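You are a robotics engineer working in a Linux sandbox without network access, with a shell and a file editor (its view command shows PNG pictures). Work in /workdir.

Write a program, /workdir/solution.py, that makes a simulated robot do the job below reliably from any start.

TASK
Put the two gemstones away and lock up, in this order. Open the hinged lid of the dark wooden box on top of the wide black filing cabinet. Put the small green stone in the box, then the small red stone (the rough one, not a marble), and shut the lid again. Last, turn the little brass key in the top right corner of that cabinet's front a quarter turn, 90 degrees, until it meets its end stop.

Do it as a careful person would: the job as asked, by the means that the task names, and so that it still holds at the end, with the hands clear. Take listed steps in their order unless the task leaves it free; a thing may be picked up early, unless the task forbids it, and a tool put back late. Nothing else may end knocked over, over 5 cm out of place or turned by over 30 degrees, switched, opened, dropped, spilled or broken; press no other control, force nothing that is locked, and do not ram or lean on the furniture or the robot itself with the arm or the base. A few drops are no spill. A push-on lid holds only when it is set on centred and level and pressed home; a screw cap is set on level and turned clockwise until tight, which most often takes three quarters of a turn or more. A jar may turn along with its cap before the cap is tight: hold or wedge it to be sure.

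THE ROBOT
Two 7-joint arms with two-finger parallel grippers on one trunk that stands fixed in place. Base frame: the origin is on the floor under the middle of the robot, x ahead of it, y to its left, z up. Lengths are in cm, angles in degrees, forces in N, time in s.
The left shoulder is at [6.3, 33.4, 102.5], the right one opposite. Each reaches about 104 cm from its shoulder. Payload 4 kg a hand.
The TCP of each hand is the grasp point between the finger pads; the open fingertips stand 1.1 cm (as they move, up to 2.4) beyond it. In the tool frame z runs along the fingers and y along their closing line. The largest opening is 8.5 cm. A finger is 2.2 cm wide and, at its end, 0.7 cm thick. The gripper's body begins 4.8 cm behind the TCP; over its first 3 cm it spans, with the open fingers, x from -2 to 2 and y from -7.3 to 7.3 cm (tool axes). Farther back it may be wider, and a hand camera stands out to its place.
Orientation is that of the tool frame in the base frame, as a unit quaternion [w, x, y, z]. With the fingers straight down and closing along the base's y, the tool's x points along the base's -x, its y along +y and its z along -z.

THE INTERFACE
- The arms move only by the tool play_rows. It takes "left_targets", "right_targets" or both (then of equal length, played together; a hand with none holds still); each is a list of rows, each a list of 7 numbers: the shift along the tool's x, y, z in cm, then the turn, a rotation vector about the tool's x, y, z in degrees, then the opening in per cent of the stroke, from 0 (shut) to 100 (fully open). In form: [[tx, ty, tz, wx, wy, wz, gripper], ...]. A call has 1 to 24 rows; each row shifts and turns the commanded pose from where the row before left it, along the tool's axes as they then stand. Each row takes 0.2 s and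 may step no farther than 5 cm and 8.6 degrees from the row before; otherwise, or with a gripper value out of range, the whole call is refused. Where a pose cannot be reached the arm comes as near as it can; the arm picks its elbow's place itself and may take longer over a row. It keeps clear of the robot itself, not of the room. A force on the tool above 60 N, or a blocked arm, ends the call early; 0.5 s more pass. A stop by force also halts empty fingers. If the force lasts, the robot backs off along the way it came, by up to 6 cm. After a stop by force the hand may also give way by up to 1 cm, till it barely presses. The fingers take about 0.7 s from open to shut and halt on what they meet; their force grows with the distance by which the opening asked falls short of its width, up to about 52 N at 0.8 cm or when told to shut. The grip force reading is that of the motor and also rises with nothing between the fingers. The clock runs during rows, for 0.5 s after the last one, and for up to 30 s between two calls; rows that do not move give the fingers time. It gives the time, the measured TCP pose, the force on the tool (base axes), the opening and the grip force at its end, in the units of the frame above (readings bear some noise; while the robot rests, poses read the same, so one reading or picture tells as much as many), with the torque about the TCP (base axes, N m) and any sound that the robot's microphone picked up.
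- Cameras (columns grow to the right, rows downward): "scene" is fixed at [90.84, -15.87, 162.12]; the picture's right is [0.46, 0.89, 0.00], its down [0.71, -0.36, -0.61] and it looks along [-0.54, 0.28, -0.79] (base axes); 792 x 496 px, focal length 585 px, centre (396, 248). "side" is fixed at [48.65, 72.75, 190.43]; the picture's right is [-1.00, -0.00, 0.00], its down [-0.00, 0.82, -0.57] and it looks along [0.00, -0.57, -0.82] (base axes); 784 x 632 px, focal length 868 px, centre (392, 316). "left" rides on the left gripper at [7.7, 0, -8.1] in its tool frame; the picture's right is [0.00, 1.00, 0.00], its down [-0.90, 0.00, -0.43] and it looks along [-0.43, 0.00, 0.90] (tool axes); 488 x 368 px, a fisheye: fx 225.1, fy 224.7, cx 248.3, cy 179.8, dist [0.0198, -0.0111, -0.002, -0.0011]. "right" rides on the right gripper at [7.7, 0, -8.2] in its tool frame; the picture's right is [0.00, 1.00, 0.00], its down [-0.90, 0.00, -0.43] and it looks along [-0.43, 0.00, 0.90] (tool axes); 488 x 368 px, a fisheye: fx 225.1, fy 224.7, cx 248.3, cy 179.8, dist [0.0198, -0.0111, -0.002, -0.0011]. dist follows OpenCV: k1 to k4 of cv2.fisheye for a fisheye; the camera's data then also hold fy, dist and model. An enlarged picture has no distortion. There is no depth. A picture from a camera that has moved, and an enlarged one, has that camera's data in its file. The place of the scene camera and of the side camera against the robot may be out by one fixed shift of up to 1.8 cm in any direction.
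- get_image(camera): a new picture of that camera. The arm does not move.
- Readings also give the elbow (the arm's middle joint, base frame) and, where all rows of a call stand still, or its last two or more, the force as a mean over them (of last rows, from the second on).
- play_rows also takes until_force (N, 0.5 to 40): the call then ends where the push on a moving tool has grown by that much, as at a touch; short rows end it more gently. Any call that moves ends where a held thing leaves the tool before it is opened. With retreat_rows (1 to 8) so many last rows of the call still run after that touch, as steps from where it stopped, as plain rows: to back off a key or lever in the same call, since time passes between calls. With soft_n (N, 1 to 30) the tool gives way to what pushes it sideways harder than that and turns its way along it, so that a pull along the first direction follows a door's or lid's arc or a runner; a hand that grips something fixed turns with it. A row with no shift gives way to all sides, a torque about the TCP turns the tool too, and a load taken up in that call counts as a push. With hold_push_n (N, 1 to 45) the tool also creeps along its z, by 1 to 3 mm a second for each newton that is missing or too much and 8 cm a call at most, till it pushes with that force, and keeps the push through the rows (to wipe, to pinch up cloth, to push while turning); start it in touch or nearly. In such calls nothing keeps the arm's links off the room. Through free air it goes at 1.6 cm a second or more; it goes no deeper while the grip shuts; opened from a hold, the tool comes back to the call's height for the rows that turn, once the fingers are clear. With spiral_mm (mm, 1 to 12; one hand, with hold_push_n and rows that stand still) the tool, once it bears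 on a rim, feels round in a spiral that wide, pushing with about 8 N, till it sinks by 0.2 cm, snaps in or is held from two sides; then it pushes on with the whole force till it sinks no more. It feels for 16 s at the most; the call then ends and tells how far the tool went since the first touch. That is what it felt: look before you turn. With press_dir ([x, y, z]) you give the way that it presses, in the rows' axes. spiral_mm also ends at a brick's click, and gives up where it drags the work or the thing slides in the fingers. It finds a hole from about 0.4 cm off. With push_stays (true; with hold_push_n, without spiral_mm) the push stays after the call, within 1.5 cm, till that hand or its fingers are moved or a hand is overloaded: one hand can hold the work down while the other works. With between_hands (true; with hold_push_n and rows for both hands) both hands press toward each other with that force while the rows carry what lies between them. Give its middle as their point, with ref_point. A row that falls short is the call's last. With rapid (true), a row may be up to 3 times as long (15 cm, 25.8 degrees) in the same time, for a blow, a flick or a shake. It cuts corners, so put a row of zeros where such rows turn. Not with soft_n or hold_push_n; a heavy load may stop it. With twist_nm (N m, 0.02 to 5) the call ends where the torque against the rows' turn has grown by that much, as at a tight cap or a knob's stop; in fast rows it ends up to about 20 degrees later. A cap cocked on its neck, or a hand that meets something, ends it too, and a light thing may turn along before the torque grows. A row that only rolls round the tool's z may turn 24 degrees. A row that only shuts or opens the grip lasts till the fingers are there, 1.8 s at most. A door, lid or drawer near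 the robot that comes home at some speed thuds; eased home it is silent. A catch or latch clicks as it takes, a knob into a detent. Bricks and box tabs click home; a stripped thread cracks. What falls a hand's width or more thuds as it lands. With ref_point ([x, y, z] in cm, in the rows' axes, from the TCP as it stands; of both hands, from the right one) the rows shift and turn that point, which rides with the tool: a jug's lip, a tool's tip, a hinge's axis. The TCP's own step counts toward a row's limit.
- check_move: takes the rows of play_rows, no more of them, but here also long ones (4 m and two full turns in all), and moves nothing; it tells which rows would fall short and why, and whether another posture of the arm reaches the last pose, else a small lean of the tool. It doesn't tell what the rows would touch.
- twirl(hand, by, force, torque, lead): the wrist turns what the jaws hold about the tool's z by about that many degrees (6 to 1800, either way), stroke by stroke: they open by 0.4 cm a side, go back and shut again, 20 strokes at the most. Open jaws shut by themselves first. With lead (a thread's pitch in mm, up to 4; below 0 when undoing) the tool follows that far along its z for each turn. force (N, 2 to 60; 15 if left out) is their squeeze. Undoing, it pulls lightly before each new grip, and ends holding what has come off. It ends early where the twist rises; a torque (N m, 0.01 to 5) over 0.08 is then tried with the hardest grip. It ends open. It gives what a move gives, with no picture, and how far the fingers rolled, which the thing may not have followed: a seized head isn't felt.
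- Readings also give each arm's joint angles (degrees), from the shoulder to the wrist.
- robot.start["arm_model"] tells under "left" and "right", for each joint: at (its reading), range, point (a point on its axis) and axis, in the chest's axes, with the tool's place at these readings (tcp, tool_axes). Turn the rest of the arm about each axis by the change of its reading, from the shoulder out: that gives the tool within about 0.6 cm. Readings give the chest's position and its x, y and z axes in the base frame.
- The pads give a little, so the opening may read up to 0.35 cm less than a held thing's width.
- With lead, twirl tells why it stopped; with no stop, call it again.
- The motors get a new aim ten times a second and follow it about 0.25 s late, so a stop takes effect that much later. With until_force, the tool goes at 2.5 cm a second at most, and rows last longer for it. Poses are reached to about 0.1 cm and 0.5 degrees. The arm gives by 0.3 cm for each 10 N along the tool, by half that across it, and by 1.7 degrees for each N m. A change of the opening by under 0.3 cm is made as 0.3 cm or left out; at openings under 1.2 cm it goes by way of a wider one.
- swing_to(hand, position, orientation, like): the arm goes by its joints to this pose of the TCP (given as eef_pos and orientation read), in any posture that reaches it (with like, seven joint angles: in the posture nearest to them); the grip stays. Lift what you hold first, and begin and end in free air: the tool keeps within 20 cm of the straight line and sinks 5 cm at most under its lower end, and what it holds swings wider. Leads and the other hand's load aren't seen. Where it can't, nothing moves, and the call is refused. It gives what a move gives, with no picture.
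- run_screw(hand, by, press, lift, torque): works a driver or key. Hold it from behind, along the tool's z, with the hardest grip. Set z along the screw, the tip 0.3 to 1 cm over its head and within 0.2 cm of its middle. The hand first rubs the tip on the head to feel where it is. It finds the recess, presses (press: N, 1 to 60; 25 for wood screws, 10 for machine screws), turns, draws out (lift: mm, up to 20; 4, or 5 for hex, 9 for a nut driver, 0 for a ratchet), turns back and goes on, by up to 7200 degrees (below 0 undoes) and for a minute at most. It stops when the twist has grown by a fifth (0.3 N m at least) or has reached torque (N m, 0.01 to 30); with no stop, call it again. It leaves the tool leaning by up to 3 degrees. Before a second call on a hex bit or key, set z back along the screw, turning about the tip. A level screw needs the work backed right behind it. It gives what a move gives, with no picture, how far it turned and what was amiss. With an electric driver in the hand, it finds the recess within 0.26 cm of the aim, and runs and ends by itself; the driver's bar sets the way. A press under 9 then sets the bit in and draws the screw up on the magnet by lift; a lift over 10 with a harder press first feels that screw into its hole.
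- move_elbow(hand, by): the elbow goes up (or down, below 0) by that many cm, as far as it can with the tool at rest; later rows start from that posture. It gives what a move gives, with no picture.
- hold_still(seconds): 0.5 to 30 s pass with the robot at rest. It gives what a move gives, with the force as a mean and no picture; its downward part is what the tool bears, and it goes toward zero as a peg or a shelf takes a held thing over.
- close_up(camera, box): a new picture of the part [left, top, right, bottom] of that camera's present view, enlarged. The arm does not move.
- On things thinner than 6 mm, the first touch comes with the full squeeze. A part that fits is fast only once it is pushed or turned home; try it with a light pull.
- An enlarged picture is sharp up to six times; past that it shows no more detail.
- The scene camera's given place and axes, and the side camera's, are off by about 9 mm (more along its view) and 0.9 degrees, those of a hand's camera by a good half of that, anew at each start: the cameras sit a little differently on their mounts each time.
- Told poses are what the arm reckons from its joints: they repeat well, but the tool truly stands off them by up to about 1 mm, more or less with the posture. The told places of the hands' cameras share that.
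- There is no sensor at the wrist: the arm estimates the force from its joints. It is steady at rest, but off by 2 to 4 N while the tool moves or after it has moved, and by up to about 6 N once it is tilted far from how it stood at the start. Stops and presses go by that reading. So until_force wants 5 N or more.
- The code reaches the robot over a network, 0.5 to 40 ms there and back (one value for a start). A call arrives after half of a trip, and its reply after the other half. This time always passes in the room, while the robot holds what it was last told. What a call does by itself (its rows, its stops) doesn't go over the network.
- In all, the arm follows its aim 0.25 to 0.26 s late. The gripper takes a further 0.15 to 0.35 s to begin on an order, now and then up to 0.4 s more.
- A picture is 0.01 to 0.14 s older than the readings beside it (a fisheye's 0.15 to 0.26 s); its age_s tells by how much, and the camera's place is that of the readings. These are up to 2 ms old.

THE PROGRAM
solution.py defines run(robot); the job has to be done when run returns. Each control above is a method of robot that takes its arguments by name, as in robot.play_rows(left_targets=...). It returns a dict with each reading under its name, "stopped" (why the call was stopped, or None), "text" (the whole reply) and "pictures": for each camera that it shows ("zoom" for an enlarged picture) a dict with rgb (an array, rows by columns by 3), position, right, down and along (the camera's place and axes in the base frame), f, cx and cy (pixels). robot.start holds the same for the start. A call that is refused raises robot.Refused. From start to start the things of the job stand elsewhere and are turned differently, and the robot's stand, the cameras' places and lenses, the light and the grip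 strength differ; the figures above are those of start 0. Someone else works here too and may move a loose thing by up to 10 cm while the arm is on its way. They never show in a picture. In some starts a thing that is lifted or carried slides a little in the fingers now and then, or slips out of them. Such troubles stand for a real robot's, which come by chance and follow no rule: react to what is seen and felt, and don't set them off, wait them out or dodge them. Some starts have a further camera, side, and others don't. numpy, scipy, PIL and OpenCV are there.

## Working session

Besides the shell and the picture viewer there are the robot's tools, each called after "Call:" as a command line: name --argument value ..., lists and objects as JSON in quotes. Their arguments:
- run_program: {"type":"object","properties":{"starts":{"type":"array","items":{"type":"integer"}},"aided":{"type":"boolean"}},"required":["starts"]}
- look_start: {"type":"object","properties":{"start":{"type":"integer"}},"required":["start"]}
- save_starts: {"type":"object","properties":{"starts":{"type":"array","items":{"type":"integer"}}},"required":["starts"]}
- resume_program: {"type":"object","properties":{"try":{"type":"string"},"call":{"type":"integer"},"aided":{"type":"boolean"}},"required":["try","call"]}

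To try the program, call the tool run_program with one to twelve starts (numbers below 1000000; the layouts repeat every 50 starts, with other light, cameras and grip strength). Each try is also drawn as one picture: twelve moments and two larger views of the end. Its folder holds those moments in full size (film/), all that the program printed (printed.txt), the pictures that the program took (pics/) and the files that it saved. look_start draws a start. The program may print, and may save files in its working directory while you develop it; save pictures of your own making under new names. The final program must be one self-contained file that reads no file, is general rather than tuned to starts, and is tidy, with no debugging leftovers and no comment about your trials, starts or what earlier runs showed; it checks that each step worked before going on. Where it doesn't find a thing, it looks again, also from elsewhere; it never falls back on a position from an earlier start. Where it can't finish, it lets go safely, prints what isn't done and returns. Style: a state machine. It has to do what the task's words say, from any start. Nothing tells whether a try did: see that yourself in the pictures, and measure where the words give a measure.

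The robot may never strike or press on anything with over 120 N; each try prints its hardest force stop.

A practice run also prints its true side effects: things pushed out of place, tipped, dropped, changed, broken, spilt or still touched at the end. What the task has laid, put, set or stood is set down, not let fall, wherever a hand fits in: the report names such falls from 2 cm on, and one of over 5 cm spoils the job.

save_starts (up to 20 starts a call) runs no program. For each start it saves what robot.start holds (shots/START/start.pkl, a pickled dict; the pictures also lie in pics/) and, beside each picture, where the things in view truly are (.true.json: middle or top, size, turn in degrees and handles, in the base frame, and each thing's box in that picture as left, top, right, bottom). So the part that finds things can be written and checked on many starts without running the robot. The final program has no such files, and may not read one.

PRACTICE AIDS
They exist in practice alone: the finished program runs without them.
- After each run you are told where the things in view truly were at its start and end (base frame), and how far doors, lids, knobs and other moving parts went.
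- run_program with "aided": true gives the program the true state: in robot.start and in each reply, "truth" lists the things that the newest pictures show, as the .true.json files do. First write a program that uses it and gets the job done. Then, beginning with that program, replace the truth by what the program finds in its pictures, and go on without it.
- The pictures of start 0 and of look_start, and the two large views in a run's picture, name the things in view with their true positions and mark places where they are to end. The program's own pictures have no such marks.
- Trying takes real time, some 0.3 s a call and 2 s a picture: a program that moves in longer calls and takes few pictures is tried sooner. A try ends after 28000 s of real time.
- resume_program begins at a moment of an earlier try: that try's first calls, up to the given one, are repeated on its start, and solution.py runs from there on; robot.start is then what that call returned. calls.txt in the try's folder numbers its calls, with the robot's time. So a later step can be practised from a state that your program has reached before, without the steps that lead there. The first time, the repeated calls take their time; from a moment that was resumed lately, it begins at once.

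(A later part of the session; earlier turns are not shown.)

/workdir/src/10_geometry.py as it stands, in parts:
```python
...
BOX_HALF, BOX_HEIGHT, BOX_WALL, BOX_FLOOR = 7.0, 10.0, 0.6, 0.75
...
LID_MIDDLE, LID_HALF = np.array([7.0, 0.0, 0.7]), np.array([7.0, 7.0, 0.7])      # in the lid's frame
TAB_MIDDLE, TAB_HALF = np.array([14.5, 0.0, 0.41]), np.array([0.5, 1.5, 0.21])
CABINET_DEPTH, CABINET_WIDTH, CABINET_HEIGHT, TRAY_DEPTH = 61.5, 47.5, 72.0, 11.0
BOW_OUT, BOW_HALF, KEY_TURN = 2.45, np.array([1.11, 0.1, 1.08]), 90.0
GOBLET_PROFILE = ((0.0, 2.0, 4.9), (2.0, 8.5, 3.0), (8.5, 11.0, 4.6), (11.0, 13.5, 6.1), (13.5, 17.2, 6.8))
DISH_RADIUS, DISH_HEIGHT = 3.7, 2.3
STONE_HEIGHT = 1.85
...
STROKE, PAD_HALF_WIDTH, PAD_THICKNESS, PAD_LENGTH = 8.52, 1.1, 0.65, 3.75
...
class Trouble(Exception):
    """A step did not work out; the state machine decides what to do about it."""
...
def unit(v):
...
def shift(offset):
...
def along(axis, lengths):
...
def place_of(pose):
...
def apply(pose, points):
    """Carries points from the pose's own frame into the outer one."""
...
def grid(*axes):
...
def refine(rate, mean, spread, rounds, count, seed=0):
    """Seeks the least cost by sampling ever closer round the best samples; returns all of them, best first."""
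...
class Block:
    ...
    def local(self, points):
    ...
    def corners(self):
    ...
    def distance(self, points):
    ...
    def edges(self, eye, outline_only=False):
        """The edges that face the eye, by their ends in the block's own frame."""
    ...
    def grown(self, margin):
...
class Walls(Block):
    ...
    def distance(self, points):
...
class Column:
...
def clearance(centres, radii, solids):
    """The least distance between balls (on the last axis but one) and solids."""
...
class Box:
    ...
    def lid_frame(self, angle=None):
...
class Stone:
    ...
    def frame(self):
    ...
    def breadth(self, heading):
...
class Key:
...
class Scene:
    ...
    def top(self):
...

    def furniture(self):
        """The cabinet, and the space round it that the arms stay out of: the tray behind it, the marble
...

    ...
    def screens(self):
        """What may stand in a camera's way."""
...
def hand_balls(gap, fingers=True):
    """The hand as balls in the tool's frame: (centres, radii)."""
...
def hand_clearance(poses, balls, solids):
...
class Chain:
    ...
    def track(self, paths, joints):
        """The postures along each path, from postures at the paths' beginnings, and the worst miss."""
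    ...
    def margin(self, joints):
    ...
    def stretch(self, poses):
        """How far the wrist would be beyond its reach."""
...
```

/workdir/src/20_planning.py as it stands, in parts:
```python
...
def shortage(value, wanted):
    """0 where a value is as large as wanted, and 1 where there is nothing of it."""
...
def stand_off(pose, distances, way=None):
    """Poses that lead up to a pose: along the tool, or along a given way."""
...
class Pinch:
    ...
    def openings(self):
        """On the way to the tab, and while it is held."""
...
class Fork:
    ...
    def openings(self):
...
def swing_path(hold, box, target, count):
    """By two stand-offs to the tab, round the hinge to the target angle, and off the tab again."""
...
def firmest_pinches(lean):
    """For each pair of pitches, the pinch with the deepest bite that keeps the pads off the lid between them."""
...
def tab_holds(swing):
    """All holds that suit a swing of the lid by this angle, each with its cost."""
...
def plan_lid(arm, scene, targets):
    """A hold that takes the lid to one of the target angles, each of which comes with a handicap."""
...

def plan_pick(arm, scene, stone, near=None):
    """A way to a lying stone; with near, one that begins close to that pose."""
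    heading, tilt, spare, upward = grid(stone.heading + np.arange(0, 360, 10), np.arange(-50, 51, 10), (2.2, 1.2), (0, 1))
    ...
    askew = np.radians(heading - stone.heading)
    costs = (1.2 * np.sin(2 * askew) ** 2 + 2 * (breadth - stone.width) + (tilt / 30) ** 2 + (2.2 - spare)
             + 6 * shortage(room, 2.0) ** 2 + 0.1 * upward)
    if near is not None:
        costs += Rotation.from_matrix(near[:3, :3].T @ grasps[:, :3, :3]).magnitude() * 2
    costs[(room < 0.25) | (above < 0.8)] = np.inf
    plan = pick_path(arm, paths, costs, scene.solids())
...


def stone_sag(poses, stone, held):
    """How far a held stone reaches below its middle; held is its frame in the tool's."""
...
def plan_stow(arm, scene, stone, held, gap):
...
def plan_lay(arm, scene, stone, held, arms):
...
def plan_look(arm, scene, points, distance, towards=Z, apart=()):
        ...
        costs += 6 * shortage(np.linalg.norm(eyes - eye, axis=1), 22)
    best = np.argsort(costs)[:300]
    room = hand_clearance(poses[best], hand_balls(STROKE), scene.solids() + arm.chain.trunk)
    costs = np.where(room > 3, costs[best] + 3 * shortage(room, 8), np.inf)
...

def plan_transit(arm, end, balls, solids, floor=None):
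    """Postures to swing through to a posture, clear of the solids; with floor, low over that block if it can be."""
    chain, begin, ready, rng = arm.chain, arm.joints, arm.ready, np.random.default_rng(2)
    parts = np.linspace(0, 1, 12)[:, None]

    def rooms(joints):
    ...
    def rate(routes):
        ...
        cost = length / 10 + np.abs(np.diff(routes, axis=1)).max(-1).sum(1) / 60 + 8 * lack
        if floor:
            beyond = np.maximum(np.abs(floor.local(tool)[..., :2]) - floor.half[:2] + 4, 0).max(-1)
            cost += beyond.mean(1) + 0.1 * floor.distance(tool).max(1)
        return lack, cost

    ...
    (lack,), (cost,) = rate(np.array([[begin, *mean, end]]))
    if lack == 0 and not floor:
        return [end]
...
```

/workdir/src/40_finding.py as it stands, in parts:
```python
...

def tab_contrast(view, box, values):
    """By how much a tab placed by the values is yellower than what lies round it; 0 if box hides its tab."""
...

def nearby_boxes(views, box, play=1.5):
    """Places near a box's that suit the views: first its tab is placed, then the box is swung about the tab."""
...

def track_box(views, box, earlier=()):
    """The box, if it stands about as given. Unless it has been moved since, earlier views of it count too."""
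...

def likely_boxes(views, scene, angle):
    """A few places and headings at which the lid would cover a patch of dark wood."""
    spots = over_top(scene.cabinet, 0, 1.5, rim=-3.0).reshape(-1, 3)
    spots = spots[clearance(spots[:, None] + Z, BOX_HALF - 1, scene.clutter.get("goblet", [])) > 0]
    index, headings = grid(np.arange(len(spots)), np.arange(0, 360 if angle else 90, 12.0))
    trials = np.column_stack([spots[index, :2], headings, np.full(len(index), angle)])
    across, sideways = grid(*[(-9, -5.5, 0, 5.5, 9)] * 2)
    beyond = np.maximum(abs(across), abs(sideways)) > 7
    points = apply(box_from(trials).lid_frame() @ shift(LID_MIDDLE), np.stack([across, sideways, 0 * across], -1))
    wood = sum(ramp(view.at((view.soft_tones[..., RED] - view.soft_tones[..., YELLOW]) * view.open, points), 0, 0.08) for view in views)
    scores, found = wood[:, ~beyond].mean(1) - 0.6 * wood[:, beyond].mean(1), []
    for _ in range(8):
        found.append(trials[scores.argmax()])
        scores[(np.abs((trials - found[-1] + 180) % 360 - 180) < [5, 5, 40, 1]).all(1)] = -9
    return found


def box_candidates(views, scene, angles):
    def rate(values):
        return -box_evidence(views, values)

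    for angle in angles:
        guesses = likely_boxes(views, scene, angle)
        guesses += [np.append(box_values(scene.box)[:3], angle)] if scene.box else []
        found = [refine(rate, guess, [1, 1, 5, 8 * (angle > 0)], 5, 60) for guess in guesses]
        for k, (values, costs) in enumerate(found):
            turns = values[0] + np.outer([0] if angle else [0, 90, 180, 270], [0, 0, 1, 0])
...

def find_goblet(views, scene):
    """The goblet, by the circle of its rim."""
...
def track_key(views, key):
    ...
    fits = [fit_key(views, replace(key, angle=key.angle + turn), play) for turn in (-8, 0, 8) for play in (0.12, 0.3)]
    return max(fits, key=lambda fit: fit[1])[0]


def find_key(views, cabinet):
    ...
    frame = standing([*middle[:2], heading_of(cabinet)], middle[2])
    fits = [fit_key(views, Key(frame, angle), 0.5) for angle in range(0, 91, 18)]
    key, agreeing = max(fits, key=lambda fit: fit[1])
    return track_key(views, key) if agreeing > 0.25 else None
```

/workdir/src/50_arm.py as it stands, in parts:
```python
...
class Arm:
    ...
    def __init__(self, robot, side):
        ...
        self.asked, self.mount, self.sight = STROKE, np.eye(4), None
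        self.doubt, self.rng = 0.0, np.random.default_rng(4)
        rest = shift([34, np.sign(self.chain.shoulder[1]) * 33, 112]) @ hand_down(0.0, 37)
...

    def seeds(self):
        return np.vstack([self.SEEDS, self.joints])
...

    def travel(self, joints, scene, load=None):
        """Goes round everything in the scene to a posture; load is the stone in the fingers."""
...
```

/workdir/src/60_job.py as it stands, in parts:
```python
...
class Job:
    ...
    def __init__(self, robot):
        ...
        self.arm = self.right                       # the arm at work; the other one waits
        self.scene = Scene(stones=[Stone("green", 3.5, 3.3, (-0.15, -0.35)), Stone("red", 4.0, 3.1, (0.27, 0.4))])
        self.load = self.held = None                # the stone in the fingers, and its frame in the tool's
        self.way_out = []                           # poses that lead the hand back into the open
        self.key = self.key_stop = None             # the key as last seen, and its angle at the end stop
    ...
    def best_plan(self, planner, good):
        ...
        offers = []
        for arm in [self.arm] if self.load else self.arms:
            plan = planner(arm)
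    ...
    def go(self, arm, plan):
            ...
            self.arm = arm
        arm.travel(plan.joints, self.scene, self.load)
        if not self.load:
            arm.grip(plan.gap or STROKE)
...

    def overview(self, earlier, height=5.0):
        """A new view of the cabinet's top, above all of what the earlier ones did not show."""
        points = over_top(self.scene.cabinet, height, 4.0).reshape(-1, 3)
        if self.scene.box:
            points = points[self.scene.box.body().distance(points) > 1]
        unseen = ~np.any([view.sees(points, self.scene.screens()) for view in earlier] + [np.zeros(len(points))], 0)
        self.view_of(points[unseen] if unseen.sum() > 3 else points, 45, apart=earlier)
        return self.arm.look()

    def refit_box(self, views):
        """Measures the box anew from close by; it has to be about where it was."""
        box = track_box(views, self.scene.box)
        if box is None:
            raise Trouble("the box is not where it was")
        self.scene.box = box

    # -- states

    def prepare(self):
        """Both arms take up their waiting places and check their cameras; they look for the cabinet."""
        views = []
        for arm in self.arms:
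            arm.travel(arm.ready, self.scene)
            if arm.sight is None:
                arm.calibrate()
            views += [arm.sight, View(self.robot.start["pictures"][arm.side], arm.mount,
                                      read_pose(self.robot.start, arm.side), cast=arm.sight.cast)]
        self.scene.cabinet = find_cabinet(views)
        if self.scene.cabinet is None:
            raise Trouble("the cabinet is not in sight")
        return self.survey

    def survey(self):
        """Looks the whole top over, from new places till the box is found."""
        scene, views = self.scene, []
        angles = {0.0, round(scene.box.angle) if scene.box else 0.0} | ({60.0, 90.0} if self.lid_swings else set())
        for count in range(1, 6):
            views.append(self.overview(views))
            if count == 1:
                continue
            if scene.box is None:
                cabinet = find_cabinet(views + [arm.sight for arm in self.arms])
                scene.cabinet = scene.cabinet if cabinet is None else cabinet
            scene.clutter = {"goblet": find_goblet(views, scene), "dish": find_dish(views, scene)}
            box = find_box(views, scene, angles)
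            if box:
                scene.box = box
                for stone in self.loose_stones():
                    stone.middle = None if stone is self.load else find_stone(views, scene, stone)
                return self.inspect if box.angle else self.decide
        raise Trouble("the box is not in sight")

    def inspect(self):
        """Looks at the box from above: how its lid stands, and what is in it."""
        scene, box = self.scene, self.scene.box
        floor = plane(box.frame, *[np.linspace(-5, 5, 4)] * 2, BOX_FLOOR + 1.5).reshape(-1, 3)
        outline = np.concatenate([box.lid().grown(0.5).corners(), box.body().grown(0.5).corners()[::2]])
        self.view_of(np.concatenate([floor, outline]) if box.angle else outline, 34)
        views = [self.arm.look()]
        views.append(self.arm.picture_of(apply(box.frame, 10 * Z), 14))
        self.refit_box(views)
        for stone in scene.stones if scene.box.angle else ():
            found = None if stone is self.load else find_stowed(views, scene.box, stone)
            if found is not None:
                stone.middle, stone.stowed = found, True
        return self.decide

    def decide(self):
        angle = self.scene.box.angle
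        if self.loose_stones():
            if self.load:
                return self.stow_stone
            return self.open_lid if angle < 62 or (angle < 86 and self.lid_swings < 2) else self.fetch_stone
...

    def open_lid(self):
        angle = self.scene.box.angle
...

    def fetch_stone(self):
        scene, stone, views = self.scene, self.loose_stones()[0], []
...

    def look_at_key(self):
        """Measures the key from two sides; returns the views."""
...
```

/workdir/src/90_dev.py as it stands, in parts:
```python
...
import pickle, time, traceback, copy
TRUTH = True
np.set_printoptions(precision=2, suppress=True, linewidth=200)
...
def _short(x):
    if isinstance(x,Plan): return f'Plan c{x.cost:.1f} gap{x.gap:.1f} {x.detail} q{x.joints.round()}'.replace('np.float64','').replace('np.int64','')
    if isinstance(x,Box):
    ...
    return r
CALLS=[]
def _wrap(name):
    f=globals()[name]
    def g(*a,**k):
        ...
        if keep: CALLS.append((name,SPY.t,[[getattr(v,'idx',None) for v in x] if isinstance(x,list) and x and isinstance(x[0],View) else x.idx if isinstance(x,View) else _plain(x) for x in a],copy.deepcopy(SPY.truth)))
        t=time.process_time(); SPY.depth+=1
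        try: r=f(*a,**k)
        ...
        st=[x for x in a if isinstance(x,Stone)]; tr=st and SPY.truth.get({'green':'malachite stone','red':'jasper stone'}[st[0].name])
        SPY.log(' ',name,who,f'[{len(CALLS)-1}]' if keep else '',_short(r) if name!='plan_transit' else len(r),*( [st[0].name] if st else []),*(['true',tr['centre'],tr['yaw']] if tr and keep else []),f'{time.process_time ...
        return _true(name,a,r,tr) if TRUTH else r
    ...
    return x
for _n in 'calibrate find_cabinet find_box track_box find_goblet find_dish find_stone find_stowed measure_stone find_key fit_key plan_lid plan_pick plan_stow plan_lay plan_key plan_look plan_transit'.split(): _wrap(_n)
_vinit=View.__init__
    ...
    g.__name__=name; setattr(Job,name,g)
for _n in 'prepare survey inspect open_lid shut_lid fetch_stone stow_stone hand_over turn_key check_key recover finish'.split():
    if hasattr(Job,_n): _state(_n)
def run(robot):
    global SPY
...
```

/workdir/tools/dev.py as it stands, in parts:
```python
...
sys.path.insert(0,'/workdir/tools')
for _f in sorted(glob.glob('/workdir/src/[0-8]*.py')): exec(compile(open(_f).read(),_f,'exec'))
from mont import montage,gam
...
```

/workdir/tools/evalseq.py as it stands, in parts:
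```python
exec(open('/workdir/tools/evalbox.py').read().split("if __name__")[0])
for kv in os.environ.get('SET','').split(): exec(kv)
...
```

```bash
cd /workdir && cat > tools/ed.py <<'E'
def sub(p,a,b):
    p='/workdir/src/'+p if not p.startswith('tools') else '/workdir/'+p; s=open(p).read(); assert s.count(a)==1,(p,a,s.count(a)); open(p,'w').write(s.replace(a,b))
def span(p,a,b,new):
    p='/workdir/src/'+p; s=open(p).read(); assert s.count(a)==1,(p,a,s.count(a)); i=s.index(a); j=s.index(b,i+1) if b else len(s); open(p,'w').write(s[:i]+new+s[j:])
G,P,V,F,A,J,D='10_geometry.py 20_planning.py 30_views.py 40_finding.py 50_arm.py 60_job.py 90_dev.py'.split()
E
python3 - <<'E'
exec(open('/workdir/tools/ed.py').read())
span(F,'def tab_contrast','def nearby_boxes','''def shows_tab(view, box):
    return view.sees(apply(box.tab().frame, np.outer([-1, 0, 1], Y)), [box.body(), box.lid()]).all()


def tab_contrast(view, box, values):
    """By how much a tab placed by the values is yellower than what lies round it, if the view shows the box's tab."""
    inner = np.outer([-1, 0, 1], Y)
    outer = pieces(box.tab().grown(0.35).edges(view.eye, outline_only=True), 2).mean(1)
    frames, yellow = box_from(values).tab().frame, view.tones[..., YELLOW]
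    contrast = view.at(yellow, apply(frames, inner)).mean(-1) - view.at(yellow, apply(frames, outer)).mean(-1)
    return contrast * shows_tab(view, box)


def colour_score(views, box):
    """How well the colours suit a box: a brass tab on a lid of even, reddish wood."""
    lid, wood = box.lid(), []
    for view in views:
        points = plane(lid.frame, *[np.linspace(-6.3, 6.3, 7)] * 2, 0.8 * np.sign(lid.local(view.eye)[2]))
        tones = view.at(view.soft_tones, points)[view.sees(points, [box.body().grown(-0.3)])]
        if len(tones) > 7:
            even = np.linalg.norm(tones - np.median(tones, 0), axis=1) < 0.2
            wood.append(np.mean(even * ramp(tones[:, RED] - tones[:, YELLOW], 0, 0.05)))
    brass = [ramp(tab_contrast(view, box, box_values(box)), 0.03, 0.2) for view in views if shows_tab(view, box)]
    return 0.15 * max(brass, default=0.5) + 0.2 * np.mean(wood or 0.5)


def fit_box(views, box, play):
    """Refines a box by the edges of its body, lid and tab; also gives a score, about 1 for a good fit.

    Each camera may stand a little off its told place, the more so the farther it is from the tab.
    """
    def pixels(k, parts, values):
        return edge_pixels(views[k], parts, values[:4], values[4 + 3 * k:7 + 3 * k])

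    def outlines(values):
        shown = [shown_edges(view, box_from(values)) for view in views]
        return [(views[k].tones, functools.partial(pixels, k, [body, lid, np.tile(tab, (3, 1, 1))]))
                for k, (body, lid, tab) in enumerate(shown)]

    tab = place_of(box.tab().frame)
    slips = [0.002 * np.linalg.norm(view.eye - tab) * (X + Y) + 0.1 * Z for view in views]
    reaches = np.geomspace(max(3, play * max(view.scale(tab) for view in views)), 1.5, 3)
    values, agreeing = fit_edges(outlines, np.pad(box_values(box), (0, 3 * len(views))),
                                 np.concatenate([[0.5, 0.5, 2.0, 3.0 if box.angle else 1e-3], *slips]), reaches)
    found = Box(standing(values), values[3] if box.angle else 0.0)
    possible = not box.angle or LID_STAYS[0] < found.angle < LID_STAYS[1]
    return found, possible * (agreeing + colour_score(views, found))


def fit_rough_box(views, guess):
    """As fit_box, from values that may be out by a few cm, and by quarter turns if the lid is shut."""
    def rate(values):
        return -box_evidence(views, values)

    values = refine(rate, guess, [1, 1, 5, 8 * (guess[3] > 0)], rounds=5, count=60)[0][0]
    turns = values + np.outer([0] if guess[3] else [0, 90, 180, 270], [0, 0, 1, 0])
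    return fit_box(views, box_from(turns[rate(turns).argmin()]), 0.5)


''')
span(F,'def track_box','def likely_boxes','''def best_fit(fits):
    return max(fits, key=lambda fit: fit[1])


def track_box(views, box, earlier=(), angles=()):
    """The box, if it stands about as given, or with its lid near one of the angles.

    Unless it has been moved since, earlier views of it count too.
    """
    found, score = best_fit([fit_box(views, guess, 0.2) for guess in [box, *nearby_boxes(views, box)]]
                            + [fit_rough_box(views, [*box_values(box)[:3], angle]) for angle in angles])
    if earlier:
        unmoved = best_fit(fit_box([*views, *earlier], guess, 0.2) for guess in (box, found))[0]
        if fit_box(views, unmoved, 0.1)[1] > score - 0.12:
            found = unmoved
    return found if score > 0.66 else None


''')
span(F,'def likely_boxes','def find_goblet','''def likely_boxes(views, scene, angle):
    """A few places and headings at which the lid would cover a patch of dark wood."""
    spots = over_top(scene.cabinet, 0, 1.5, rim=-3.0).reshape(-1, 3)
    spots = spots[clearance(spots[:, None] + Z, BOX_HALF - 1, scene.clutter.get("goblet", [])) > 0]
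    index, headings = grid(np.arange(len(spots)), np.arange(0, 360 if angle else 90, 12.0))
    trials = np.column_stack([spots[index, :2], headings, np.full(len(index), angle)])
    across, sideways = grid(*[(-9, -5.5, 0, 5.5, 9)] * 2)
    beyond = np.maximum(abs(across), abs(sideways)) > 7
    points = apply(box_from(trials).lid_frame() @ shift(LID_MIDDLE), np.stack([across, sideways, 0 * across], -1))
    wood = sum(ramp(view.at(view.soft_tones @ np.float32([0, 1, -1]) * view.open, points), 0, 0.08) for view in views)
    scores = wood[:, ~beyond].mean(1) - 0.6 * wood[:, beyond].mean(1)
    for _ in range(8):
        best = trials[scores.argmax()]
        scores[(np.abs((trials - best + 180) % 360 - 180) < [5, 5, 40, 1]).all(1)] = -9
        yield best


def find_box(views, scene, angles):
    """The box anywhere on the top, with its lid near one of these angles."""
    guesses = [guess for angle in angles for guess in likely_boxes(views, scene, angle)]
    guesses += [[*box_values(scene.box)[:3], angle] for angle in angles if scene.box]
    box, score = best_fit(fit_rough_box(views, guess) for guess in guesses)
    return box if score > 0.8 else None


''')
sub(F,"    return max(fits, key=lambda fit: fit[1])[0]\n","    return best_fit(fits)[0]\n")
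sub(F,'''    fits = [fit_key(views, Key(frame, angle), 0.5) for angle in range(0, 91, 18)]
    key, agreeing = max(fits, key=lambda fit: fit[1])
''','''    key, agreeing = best_fit(fit_key(views, Key(frame, angle), 0.5) for angle in range(0, 91, 18))
''')
sub(G,'CABINET_DEPTH, CABINET_WIDTH, CABINET_HEIGHT, TRAY','LID_STAYS = (20.0, 106.0)                            # the angles at which an open lid can stand\nCABINET_DEPTH, CABINET_WIDTH, CABINET_HEIGHT, TRAY')
sub(G,'''    def furniture(self):''','''    def overhang(self, points, margin):
        """By how much points lie outside the cabinet's top, less a margin along its open edges."""
        return np.maximum(margin - ((points - place_of(self.cabinet)) @ self.cabinet[:3, :2]).min(-1), 0)

    def furniture(self):''')
# planning
sub(P,'''    costs = (1.2 * np.sin(2 * askew) ** 2 + 2 * (breadth - stone.width) + (tilt / 30) ** 2 + (2.2 - spare)
             + 6 * shortage(room, 2.0) ** 2 + 0.1 * upward)
    if near is not None:
        costs += Rotation.from_matrix(near[:3, :3].T @ grasps[:, :3, :3]).magnitude() * 2
''','''    costs = (3 * np.sin(2 * askew) ** 2 + (6 if stone.on_rock else 2) * (breadth - stone.width) + (tilt / 30) ** 2
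             + (2.2 - spare) + 6 * shortage(room, 2.0) ** 2 + 0.1 * upward)
''')
sub(P,'''def plan_pick(arm, scene, stone, near=None):
    """A way to a lying stone; with near, one that begins close to that pose."""''','''def plan_pick(arm, scene, stone):
    """A way to a lying stone, by which the fingers take it across its narrow side if they can."""''')
sub(P,'''def stone_sag(''','''def lifting_path(arm, scene):
    """Poses that lift the stone just taken and keep it over the top, away from the edges; None if there are none."""
    x, y = grid(*[np.arange(-8, 8.1, 2)] * 2)
    asides = np.stack([x, y, 0 * x], -1)
    paths = shift(asides[:, None] * np.array([0, 0.5, 1, 1])[:, None] + np.outer([1.2, 2.4, 4, 8], Z)) @ arm.pose
    room = hand_clearance(paths, arm.balls(), scene.solids(furniture=False) + scene.furniture()[1:]).min(1)
    postures, miss = arm.chain.track(paths, np.tile(arm.joints, (len(paths), 1)))
    fits = (room > 0.2) & (miss < 0.1) & (arm.chain.margin(postures).min(1) > 5)
    costs = scene.overhang(place_of(paths[:, -1]), 9) + np.hypot(x, y) / 8 + 5 * shortage(room, 1.5)
    return list(paths[np.where(fits, costs, np.inf).argmin()]) if fits.any() else None


def stone_sag(''')
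sub(P,'''    best = np.argsort(costs)[:300]
    room = hand_clearance(poses[best], hand_balls(STROKE), scene''','''    if arm.load:
        costs += scene.overhang(place_of(poses), 9)
    best = np.argsort(costs)[:300]
    room = hand_clearance(poses[best], hand_balls(STROKE), scene''')
sub(P,'''def plan_transit(arm, end, balls, solids, floor=None):
    """Postures to swing through to a posture, clear of the solids; with floor, low over that block if it can be."""
    chain, begin, ready, rng = arm.chain, arm.joints, arm.ready, np.random.default_rng(2)
    parts = np.linspace(0, 1, 12)[:, None]
''','''def plan_transit(arm, scene, end):
    """Postures to swing through to a posture, clear of everything; a load stays low over the top if it can."""
    chain, begin, ready, rng = arm.chain, arm.joints, arm.ready, np.random.default_rng(2)
    balls, solids, parts = arm.balls(), scene.solids() + arm.chain.trunk, np.linspace(0, 1, 12)[:, None]
''')
sub(P,'''        if floor:
            beyond = np.maximum(np.abs(floor.local(tool)[..., :2]) - floor.half[:2] + 4, 0).max(-1)
            cost += beyond.mean(1) + 0.1 * floor.distance(tool).max(1)
''','''        if arm.load:
            cost += 2 * scene.overhang(tool, 7).mean(1) + 0.5 * scene.overhang(tool, 2).max(1) + 0.1 * tool[..., 2].max(1)
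''')
sub(P,"if lack == 0 and not floor:","if lack == 0 and not arm.load:")
# arm
sub(A,'''        self.doubt, self.rng''','''        self.load = self.held = None                # the stone in the fingers, and its frame in the tool's
        self.doubt, self.rng''')
span(A,'    def travel(','            hops =','''    def travel(self, joints, scene):
        """Goes round everything in the scene to a posture."""
        for via in plan_transit(self, scene, joints):
''')
sub(A,'''    def seeds(self):''','''    def balls(self):
        """The hand, with what it holds, as balls in the tool's frame."""
        centres, radii = hand_balls(round(max(self.gap, self.asked), 1))
        if self.load:
            return np.vstack([centres, place_of(self.held)]), np.append(radii, self.load.length / 2)
        return centres, radii

    def seeds(self):''')
# job
sub(J,'''[Stone("green", 3.5, 3.3, (-0.15, -0.35)), Stone("red", 4.0, 3.1, (0.27, 0.4))])
        self.load = self.held = None                # the stone in the fingers, and its frame in the tool's
''','''[Stone("green", 3.5, 2.8, (-0.15, -0.35), on_rock=True),
                                   Stone("red", 4.0, 3.1, (0.27, 0.4))])
        self.box_views = []                         # the last look at the whole box
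''')
span(J,'    def overview(','    # -- states','''    def overview(self, earlier, height=5.0):
        """A new view of the cabinet's top, above all of what the earlier ones did not show."""
        points = over_top(self.scene.cabinet, height, 4.0).reshape(-1, 3)
        if self.scene.box:
            points = points[self.scene.box.body().distance(points) > 1]
        seen = sum((view.sees(points, self.scene.screens()) for view in earlier), np.zeros(len(points), int))
        self.view_of(np.repeat(points, np.where(seen > 0, 1, 4), axis=0), 50, apart=earlier)
        return self.arm.look()

    def refit_box(self, views, earlier=(), angles=()):
        """Measures the box anew from close by; it has to be about where it was."""
        box = track_box(views, self.scene.box, earlier, angles)
        if box is None:
            raise Trouble("the box is not where it was")
        self.scene.box = box

    def check_stone(self, stone):
        """Makes sure that a stone still lies where it was measured, if the camera can see that place."""
        view = self.arm.look_at(stone.middle, 6)
        if view.sees(plane(shift(stone.middle), *[(-1, 0, 1)] * 2, 0.3), self.scene.screens()).all():
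            found = find_stone([view], self.scene, stone)
            if found is None or np.linalg.norm(found - stone.middle) > 1.2:
                raise Trouble(f"the {stone.name} stone is not where it was")

    def check_load(self):
        if self.arm.gap < 1.2:
            raise Trouble("the stone is not in the fingers")

    def let_go(self):
        self.arm.grip(self.arm.gap + 0.9)
        self.arm.load = None
        self.withdraw()

''')
span(J,'    def survey(','    def open_lid','''    def survey(self):
        """Looks the whole top over, from new places till the box is found."""
        scene, views = self.scene, []
        for count in range(1, 6):
            views.append(self.overview(views))
            if count == 1:
                continue
            if scene.box is None:
                cabinet = find_cabinet(views + [arm.sight for arm in self.arms])
                scene.cabinet = scene.cabinet if cabinet is None else cabinet
            scene.clutter = {"goblet": find_goblet(views, scene), "dish": find_dish(views, scene)}
            box = find_box(views, scene, (0.0, 60.0, 90.0) if self.lid_swings else (0.0,))
            if box:
                scene.box = box
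                for stone in self.loose_stones():
                    stone.middle = None if stone is self.arm.load else find_stone(views, scene, stone)
                return self.inspect
        raise Trouble("the box is not in sight")

    def inspect(self):
        """Looks at the box from above: how its lid stands, and what is in it."""
        scene, box = self.scene, self.scene.box
        floor = plane(box.frame, *[np.linspace(-5, 5, 4)] * 2, BOX_FLOOR + 1.5).reshape(-1, 3)
        outline = np.concatenate([box.lid().grown(0.5).corners(), box.body().grown(0.5).corners()[::2]])
        self.view_of(np.concatenate([floor, outline]) if box.angle else outline, 34)
        self.box_views = [self.arm.look(), self.arm.picture_of(outline.mean(0), 15)]
        self.refit_box(self.box_views, angles=(0.0, 45.0, 70.0, 95.0) if self.lid_swings else ())
        for stone in scene.stones if scene.box.angle else ():
            found = None if stone is self.arm.load else find_stowed(self.box_views, scene.box, stone)
            if found is not None:
                stone.middle, stone.stowed = found, True
        return self.decide

    def decide(self):
        angle = self.scene.box.angle
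        if self.arm.load:
            return self.stow_stone
        if self.loose_stones():
            return self.open_lid if angle < 62 or (angle < 86 and self.lid_swings < 2) else self.locate_stone
        if angle > 0:
            return self.shut_lid
        return None if self.key_turned else self.turn_key

''')
sub(J,'''            self.refit_box(views)
            path''','''            self.refit_box(views, self.box_views)
            path''')
span(J,'    def fetch_stone(','    def look_at_key','''    def locate_stone(self):
        """Finds the next stone and measures it from above, with the cabinet behind it."""
        scene, stone, views = self.scene, self.loose_stones()[0], []
        while stone.middle is None:
            if len(views) == 5:
                raise Trouble(f"the {stone.name} stone is not in sight")
            views.append(self.overview(views, height=1.0))
            stone.middle = find_stone(views, scene, stone)
        outward = unit(stone.middle - apply(scene.cabinet, [25, 25, 0]))
        self.view_of(plane(shift(stone.middle), *[(-2.5, 0, 2.5)] * 2), 26, Z + 0.06 * scene.overhang(stone.middle, 4) * outward)
        measured = measure_stone(self.arm.look_at(stone.middle, 7), scene, stone)
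        if measured is None:
            raise Trouble(f"the {stone.name} stone is not where it was")
        stone.middle, stone.heading = measured
        return self.pick_stone

    def pick_stone(self):
        scene, stone = self.scene, self.loose_stones()[0]

        def planner(arm):
            plan = plan_pick(arm, scene, stone)
            if not plan:
                return None
            stow = plan_stow(arm, scene, stone, np.linalg.inv(plan.poses[-1]) @ stone.frame(), stone.width)
            return replace(plan, cost=plan.cost + (min(stow.cost, 12) if stow else 12))

        arm, plan = self.best_plan(planner, 6)
        self.go(arm, plan)
        self.check_stone(stone)
        self.way_out = list(plan.poses[2::-1])
        arm.reach(plan.poses[:3])
        arm.reach(plan.poses[3:], step=0.5, until_force=10)
        self.check_stone(stone)
        arm.grip(0)
        self.check_load()
        arm.load, arm.held, stone.middle = stone, np.linalg.inv(arm.pose) @ stone.frame(), None
        self.way_out = lifting_path(arm, scene) or self.way_out
        self.withdraw()
        self.check_load()
        return self.stow_stone

    def stow_stone(self):
        scene, arm, stone = self.scene, self.arm, self.arm.load
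        plan = plan_stow(arm, scene, stone, arm.held, arm.gap)
        if not plan or plan.detail > 1.8:
            better = plan_stow(self.left if arm is self.right else self.right, scene, stone, arm.held, arm.gap)
            if better and (not plan or better.detail < plan.detail - 0.5) and better.detail < 1.8:
                return self.hand_over
        self.go(arm, plan)
        self.check_load()
        before = scene.box
        self.refit_box([arm.look(), arm.picture_of(apply(before.frame, BOX_HEIGHT * Z), 12)], self.box_views)
        poses = scene.box.frame @ np.linalg.inv(before.frame) @ plan.poses
        self.way_out = list(poses[-3::-1])
        arm.reach(poses[:3])
        self.check_load()
        arm.move([*poses[3:], along(Z, -0.4 * (plan.detail < 0.3)) @ poses[-1]], step=0.5, until_force=7)
        self.check_load()
        self.let_go()
        return self.inspect

    def hand_over(self):
        """Lays the stone down where both arms reach it."""
        self.lay_down()
        return self.locate_stone

    def lay_down(self):
        scene, arm, stone = self.scene, self.arm, self.arm.load
        plan = plan_lay(arm, scene, stone, arm.held, self.arms)
        self.go(arm, plan)
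        self.way_out = list(plan.poses[-2::-1])
        arm.move([*plan.poses, along(Z, -0.6) @ plan.poses[-1]], step=0.5, until_force=7)
        self.check_load()
        stone.middle = apply(arm.pose, place_of(arm.held)) * [1, 1, 0] + (scene.top() + STONE_HEIGHT / 2) * Z
        self.let_go()

''')
span(J,'    def look_at_key','def run(','''    def look_at_key(self, views):
        """Measures the key from two sides, and in the views given; returns all the views."""
        scene = self.scene
        corner = plane(scene.cabinet, (-4.0, -1.0), (1, 4, 8), -2.5)
        for towards in (-0.5 * X - Y + 0.6 * Z, -X + 0.6 * Z):
            self.view_of(corner, 24, towards)
            views = [*views, self.arm.look_at(corner.mean((0, 1)), 7)]
        self.key = find_key(views, scene.cabinet)
        if self.key is None:
            raise Trouble("the key is not in sight")
        return views

    def turn_key(self):
        """Turns the key by its bow, slowly at the end, till the fingers give at its stop."""
        views = self.look_at_key([])
        arm, plan = self.best_plan(lambda arm: plan_key(arm, self.scene, self.key), 9)
        self.go(arm, plan)
        self.key = key = track_key(views + [arm.look_at(place_of(self.key.frame), 5)], self.key)
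        if self.key_stop is None:
            self.key_stop = key.angle + KEY_TURN
        begin = min(key.angle + 2, self.key_stop - 10)
        poses = functools.partial(key_poses, key.frame, *plan.detail)
        self.way_out = list(stand_off(poses(begin), [7]))
        arm.reach(stand_off(poses(begin), [3]))
        arm.reach([poses(begin)], step=0.5, until_force=12)
        arm.grip(0)
        angles = [*np.linspace(begin, self.key_stop - 6, 18)[1:], *self.key_stop + np.linspace(-4, 6, 7)]
        arm.move(poses(np.array(angles)), twist_nm=1.5)
        self.way_out = [arm.pose @ along(Z, -7)]
        arm.grip(plan.gap)
        self.withdraw()
        return self.check_key

    def check_key(self):
        self.look_at_key([self.arm.look_at(place_of(self.key.frame), 5)])
        if self.key.angle < self.key_stop - 7:
            raise Trouble(f"the key stands {self.key_stop - self.key.angle:.0f} degrees short of its stop")
        self.key_turned = True
        return self.decide

    def recover(self):
        """Frees the hand after trouble, and looks at everything again."""
        arm = self.arm
        arm.settle()
        if arm.gap < 1.2:
            arm.load = None
        if not arm.load and self.way_out:
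            arm.grip(max(arm.gap + 1.0, arm.asked))
        self.withdraw()
        return self.prepare if self.scene.cabinet is None else self.survey

    def finish(self):
        """Leaves the hands empty and clear, and tells what is not done."""
        for step in (self.recover, lambda: self.arm.load and self.lay_down(), lambda: self.arm.travel(self.arm.ready, self.scene)):
            try:
                step()
            except (Trouble, self.robot.Refused) as trouble:
                print(f"finish: {trouble}")
        undone = [f"the {stone.name} stone is not in the box" for stone in self.loose_stones()]
        undone += ["the lid is not shut"] * bool(self.scene.box and self.scene.box.angle)
        undone += ["the key is not turned"] * (not self.key_turned)
        print("Not done: " + "; ".join(undone) if undone else "Done.")


''')
sub(J,"[self.arm] if self.load else","[self.arm] if self.arm.load else")
sub(J,'''        arm.travel(plan.joints, self.scene, self.load)
        if not self.load:''','''        arm.travel(plan.joints, self.scene)
        if not arm.load:''')
sub(D,"find_key fit_key plan_lid","find_key track_key plan_lid")
sub(D,"fetch_stone stow_stone","locate_stone pick_stone stow_stone")
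sub(D,"""f'score {getattr(track_box,"score",0):.2f}' if name=='track_box' else ''""","""f'score {np.array(SCORES[-2:])}' if name[-4:] in('_box','_key') and keep else ''""")
sub(D,"        t=time.process_time(); SPY.depth+=1","        t=time.process_time(); SPY.depth+=1; SCORES.clear()")
sub(D,"CALLS=[]\n","CALLS=[]; SCORES=[]; _bf=best_fit\ndef best_fit(fits):\n    r=_bf(fits); SCORES.append(r[1]); return r\n")
sub(D,"TRUTH = True","TRUTH = False")
E
grep -n "self.load\b\|self.held" src/60_job.py; tools/build.sh; python3 -c "import solution"
```

```text
1974 solution.py
```

```bash
cd /workdir && cat > tools/plantest.py <<'E'
exec(open('/workdir/tools/dev.py').read())
for kv in os.environ.get('SET','').split(): exec(kv)
class Rb: start=pickle.load(open('/workdir/shots/0/start.pkl','rb'))
def make(i):
    T=truth(i); job=Job(Rb); sc=job.scene; sc.cabinet=true_cab(i); sc.box=true_box(i)
    for st,nn in zip(sc.stones,('malachite stone','jasper stone')): st.middle,st.heading=np.array(T[nn]['centre']),T[nn]['yaw']
    sc.clutter['goblet']=[Column(apply(sc.cabinet,[32.9,24.5,a]),b-a,r+.1) for a,b,r in GOBLET_PROFILE]
    sc.clutter['dish']=[Column(apply(sc.cabinet,[5.7,42.2,0]),DISH_HEIGHT,DISH_RADIUS)]
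    for a in job.arms: a.joints=a.ready
    return job,sc
def show(p):
    if not p: return None
    d,tg=p.detail
    return f"c{p.cost:.1f} to{tg} "+(f"PINCH r{d.roll:.0f} l{d.lean} p{np.array(d.pitches)} b{d.bite}" if isinstance(d,Pinch) else f"FORK r{d.roll:.0f} y{d.yaw}")
def lid(i):
    job,sc=make(i); t=time.time()
    a,p=job.best_plan(lambda a:plan_lid(a,sc,job.OPENINGS),5)
    return f'{i} {a and a.side[0]} {show(p)} t{time.time()-t:.0f}',p and p.detail[1]
def rest(i):
    job,sc=make(i); t=time.time(); sc.box.angle=float(os.environ.get('ANGLE',97)); out=[]
    for st in sc.stones:
        r=[]
        for a in job.arms:
            p=plan_pick(a,sc,st)
            if not p: r.append(a.side[0]+':-'); q=None; continue
            held=np.linalg.inv(p.poses[-1])@st.frame()
            q=plan_stow(a,sc,st,held,st.breadth(p.detail[0]+90))
            r.append(f"{a.side[0]}:c{p.cost:.1f} t{p.detail[1]} k{(p.detail[0]-st.heading+90)%180-90:.0f} "+(f"s{q.cost:.1f} lift{q.detail:.1f}" if q else 's-'))
            if q and p.cost+q.cost<6: break
        if q: st.middle=apply(q.poses[-1],place_of(held))
        out.append(' '.join(r))
    return f"{i} {' || '.join(out)} t{time.time()-t:.0f}",0
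if __name__=='__main__':
    import multiprocessing as mp
    for l,_ in mp.Pool(2).imap(globals()[sys.argv[1]],[int(x) for x in sys.argv[2:]] or range(40)): print(l,flush=True)
E
export OMP_NUM_THREADS=1; time python3 tools/plantest.py lid
```

```text
0 r c2.4 to97 PINCH r0 l0 p[ 72. 124.] b(0.8, 0.3) t1
1 r c3.4 to97 FORK r-90 y45 t1
2 r c0.9 to97 PINCH r0 l0 p[ 0. 12.] b(0.55, 0.8) t1
3 r c6.7 to82 FORK r-90 y68 t2
4 r c1.7 to97 PINCH r180 l0 p[ 12. 114.] b(0.4, 0.4) t0
5 r c10.6 to97 PINCH r0 l-26 p[-29.  12.] b(0.22, 0.22) t2
6 r c1.9 to97 PINCH r180 l10 p[-12.  12.] b(0.55, 0.8) t1
7 r c4.0 to97 FORK r90 y-58 t1
8 r c3.0 to97 PINCH r0 l0 p[-22.  56.] b(0.22, 0.55) t0
9 r c1.8 to97 PINCH r0 l0 p[-12.  72.] b(0.4, 0.4) t1
10 r c3.0 to97 PINCH r0 l0 p[ 72. 133.] b(0.8, 0.3) t0
11 r c2.4 to97 FORK r90 y-15 t0
12 r c1.6 to97 PINCH r0 l-10 p[-12.  12.] b(0.55, 0.8) t0
13 r c3.0 to97 PINCH r0 l0 p[ 88. 133.] b(0.8, 0.3) t0
14 None None t1
15 r c1.3 to97 PINCH r0 l0 p[ 88. 114.] b(0.8, 0.55) t0
16 r c1.2 to97 PINCH r0 l0 p[ 88. 114.] b(0.8, 0.55) t0
17 r c4.3 to97 PINCH r0 l0 p[-22.  72.] b(0.22, 0.55) t1
18 r c6.4 to97 PINCH r0 l-26 p[-12.  12.] b(0.4, 0.55) t2
19 r c1.3 to97 PINCH r180 l0 p[-12.  12.] b(0.55, 0.8) t1
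20 r c1.6 to97 PINCH r180 l10 p[-12.  12.] b(0.55, 0.8) t1
21 r c1.8 to97 PINCH r0 l0 p[-12.  72.] b(0.4, 0.4) t1
22 r c1.9 to97 PINCH r0 l0 p[-12.  72.] b(0.4, 0.4) t1
23 r c4.6 to97 PINCH r180 l10 p[-22.  40.] b(0.22, 0.55) t1
24 r c1.6 to97 PINCH r0 l0 p[-12.  56.] b(0.4, 0.4) t1
25 r c4.2 to90 PINCH r180 l0 p[ 24. 124.] b(0.55, 0.3) t1
26 r c5.4 to97 PINCH r180 l10 p[-29.  24.] b(0.22, 0.8) t2
27 r c2.9 to97 FORK r90 y-30 t0
28 r c2.3 to97 PINCH r0 l-19 p[-12.  12.] b(0.55, 0.8) t0
29 r c2.3 to97 PINCH r180 l0 p[ 88. 114.] b(0.8, 0.55) t0
30 r c3.4 to97 PINCH r180 l0 p[ 24. 133.] b(0.55, 0.3) t0
31 r c2.0 to97 PINCH r0 l0 p[ 72. 124.] b(0.8, 0.3) t0
32 r c1.2 to97 PINCH r0 l0 p[ 88. 114.] b(0.8, 0.55) t0
33 r c1.4 to97 PINCH r0 l10 p[ 0. 12.] b(0.55, 0.8) t1
34 r c1.7 to97 PINCH r0 l0 p[-12.  56.] b(0.4, 0.4) t1
35 r c4.1 to97 PINCH r0 l-19 p[-22.  12.] b(0.22, 0.8) t1
36 r c3.7 to97 FORK r90 y-68 t0
37 r c2.9 to97 PINCH r180 l0 p[-22.  12.] b(0.22, 0.8) t0
38 r c2.8 to97 FORK r-90 y30 t0
39 r c3.9 to97 FORK r90 y-58 t1
real	0m13.918s
user	0m26.097s
sys	0m0.136s
```

```bash
cd /workdir && cat > /tmp/a.py <<'E'
exec(open('/workdir/tools/plantest.py').read().split("if __name__")[0])
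job,sc=make(14); arm=job.right; box=sc.box; solids=sc.solids(lid=False)
for lean in (0,10,19,26,32):
    L={}
    for f,p in firmest_pinches(lean):
        if p.pitches[0]<-25 and p.pitches[0]<=p.pitches[1]<=12: L.setdefault(float(p.pitches[0]),[]).append((float(p.pitches[1]),p.bite,p.pivot[::2]))
    print(lean,{k:(v[0],v[-1]) for k,v in L.items()})
for a in job.arms:
  for target in (97,66):
    costs,holds=zip(*tab_holds(target)); paths=np.array([swing_path(h,box,target,9) for h in holds]); st=a.chain.stretch(paths).max(1)
    for i in np.argsort(st)[:5]:
        h=holds[i]; balls=hand_balls(round(h.openings()[0],1),fingers=False)
        print(a.side,target,h,f'st {st[i]:.1f} room {hand_clearance(paths[i],balls,solids).min():.1f}')
E
python3 /tmp/a.py | sed 's/np.float64//g' | cut -c1-330
```

```text
0 {-34.0: ((-34.0, (0.14, 0.55), (14.87, 0.51)), (12.0, (0.14, 0.55), (14.87, 0.51))), -29.0: ((-29.0, (0.22, 0.8), (14.87, 0.51)), (12.0, (0.22, 0.8), (14.87, 0.51)))}
10 {-29.0: ((-29.0, (0.22, 0.8), (14.87, 0.51)), (12.0, (0.22, 0.8), (14.87, 0.51)))}
19 {-29.0: ((-29.0, (0.22, 0.8), (14.87, 0.51)), (12.0, (0.22, 0.8), (14.87, 0.51)))}
26 {-29.0: ((-29.0, (0.22, 0.22), (14.87, 0.51)), (12.0, (0.22, 0.22), (14.87, 0.51)))}
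32 {}
right 97 Pinch(roll=0.0, lean=0, pitches=((-34.0), (-29.0)), pivot=(14.87, 0.0, 0.51), bite=(0.14, 0.55)) st 0.5 room 3.0
right 97 Pinch(roll=0.0, lean=0, pitches=((-34.0), (-34.0)), pivot=(14.87, 0.0, 0.51), bite=(0.14, 0.55)) st 0.5 room 1.7
right 97 Pinch(roll=180.0, lean=0, pitches=((-34.0), (0.0)), pivot=(14.87, 0.0, 0.51), bite=(0.14, 0.55)) st 0.5 room 3.0
right 97 Pinch(roll=180.0, lean=0, pitches=((-34.0), (12.0)), pivot=(14.87, 0.0, 0.51), bite=(0.14, 0.55)) st 0.5 room 3.0
right 97 Pinch(roll=180.0, lean=0, pitches=((-34.0), (24.0)), pivot=(14.87, 0.0, 0.51), bite=(0.14, 0.55)) st 0.5 room 3.0
right 66 Pinch(roll=0.0, lean=0, pitches=((-34.0), (12.0)), pivot=(14.87, 0.0, 0.51), bite=(0.14, 0.55)) st 0.5 room 3.0
right 66 Pinch(roll=0.0, lean=0, pitches=((-34.0), (0.0)), pivot=(14.87, 0.0, 0.51), bite=(0.14, 0.55)) st 0.5 room 3.0
right 66 Pinch(roll=0.0, lean=0, pitches=((-34.0), (-12.0)), pivot=(14.87, 0.0, 0.51), bite=(0.14, 0.55)) st 0.5 room 3.0
right 66 Pinch(roll=180.0, lean=0, pitches=((-34.0), (-34.0)), pivot=(14.87, 0.0, 0.51), bite=(0.14, 0.55)) st 0.5 room 3.0
right 66 Pinch(roll=180.0, lean=0, pitches=((-34.0), (-22.0)), pivot=(14.87, 0.0, 0.51), bite=(0.14, 0.55)) st 0.5 room 3.0
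left 97 Pinch(roll=180.0, lean=-26, pitches=((-29.0), (12.0)), pivot=(14.87, 0.0, 0.51), bite=(0.22, 0.22)) st 5.4 room -0.8
left 97 Pinch(roll=180.0, lean=-26, pitches=((-29.0), (0.0)), pivot=(14.87, 0.0, 0.51), bite=(0.22, 0.22)) st 5.4 room -0.8
left 97 Pinch(roll=180.0, lean=-26, pitches=((-29.0), (24.0)), pivot=(14.87, 0.0, 0.51), bite=(0.22, 0.22)) st 5.4 room -0.8
left 97 Pinch(roll=180.0, lean=-26, pitches=((-29.0), (40.0)), pivot=(14.87, 0.0, 0.51), bite=(0.22, 0.22)) st 5.4 room -0.8
left 97 Pinch(roll=180.0, lean=-26, pitches=((-29.0), (-12.0)), pivot=(14.87, 0.0, 0.51), bite=(0.22, 0.22)) st 5.4 room -0.8
left 66 Pinch(roll=180.0, lean=-26, pitches=((-29.0), (-29.0)), pivot=(14.87, 0.0, 0.51), bite=(0.22, 0.22)) st 5.4 room -0.8
left 66 Pinch(roll=0.0, lean=-26, pitches=((-29.0), (-12.0)), pivot=(14.87, 0.0, 0.51), bite=(0.22, 0.22)) st 5.4 room -0.8
left 66 Pinch(roll=0.0, lean=-26, pitches=((-29.0), (12.0)), pivot=(14.87, 0.0, 0.51), bite=(0.22, 0.22)) st 5.4 room -0.8
left 66 Pinch(roll=180.0, lean=-26, pitches=((-29.0), (-22.0)), pivot=(14.87, 0.0, 0.51), bite=(0.22, 0.22)) st 5.4 room -0.8
left 66 Pinch(roll=180.0, lean=-26, pitches=((-29.0), (24.0)), pivot=(14.87, 0.0, 0.51), bite=(0.22, 0.22)) st 5.4 room -0.8
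```

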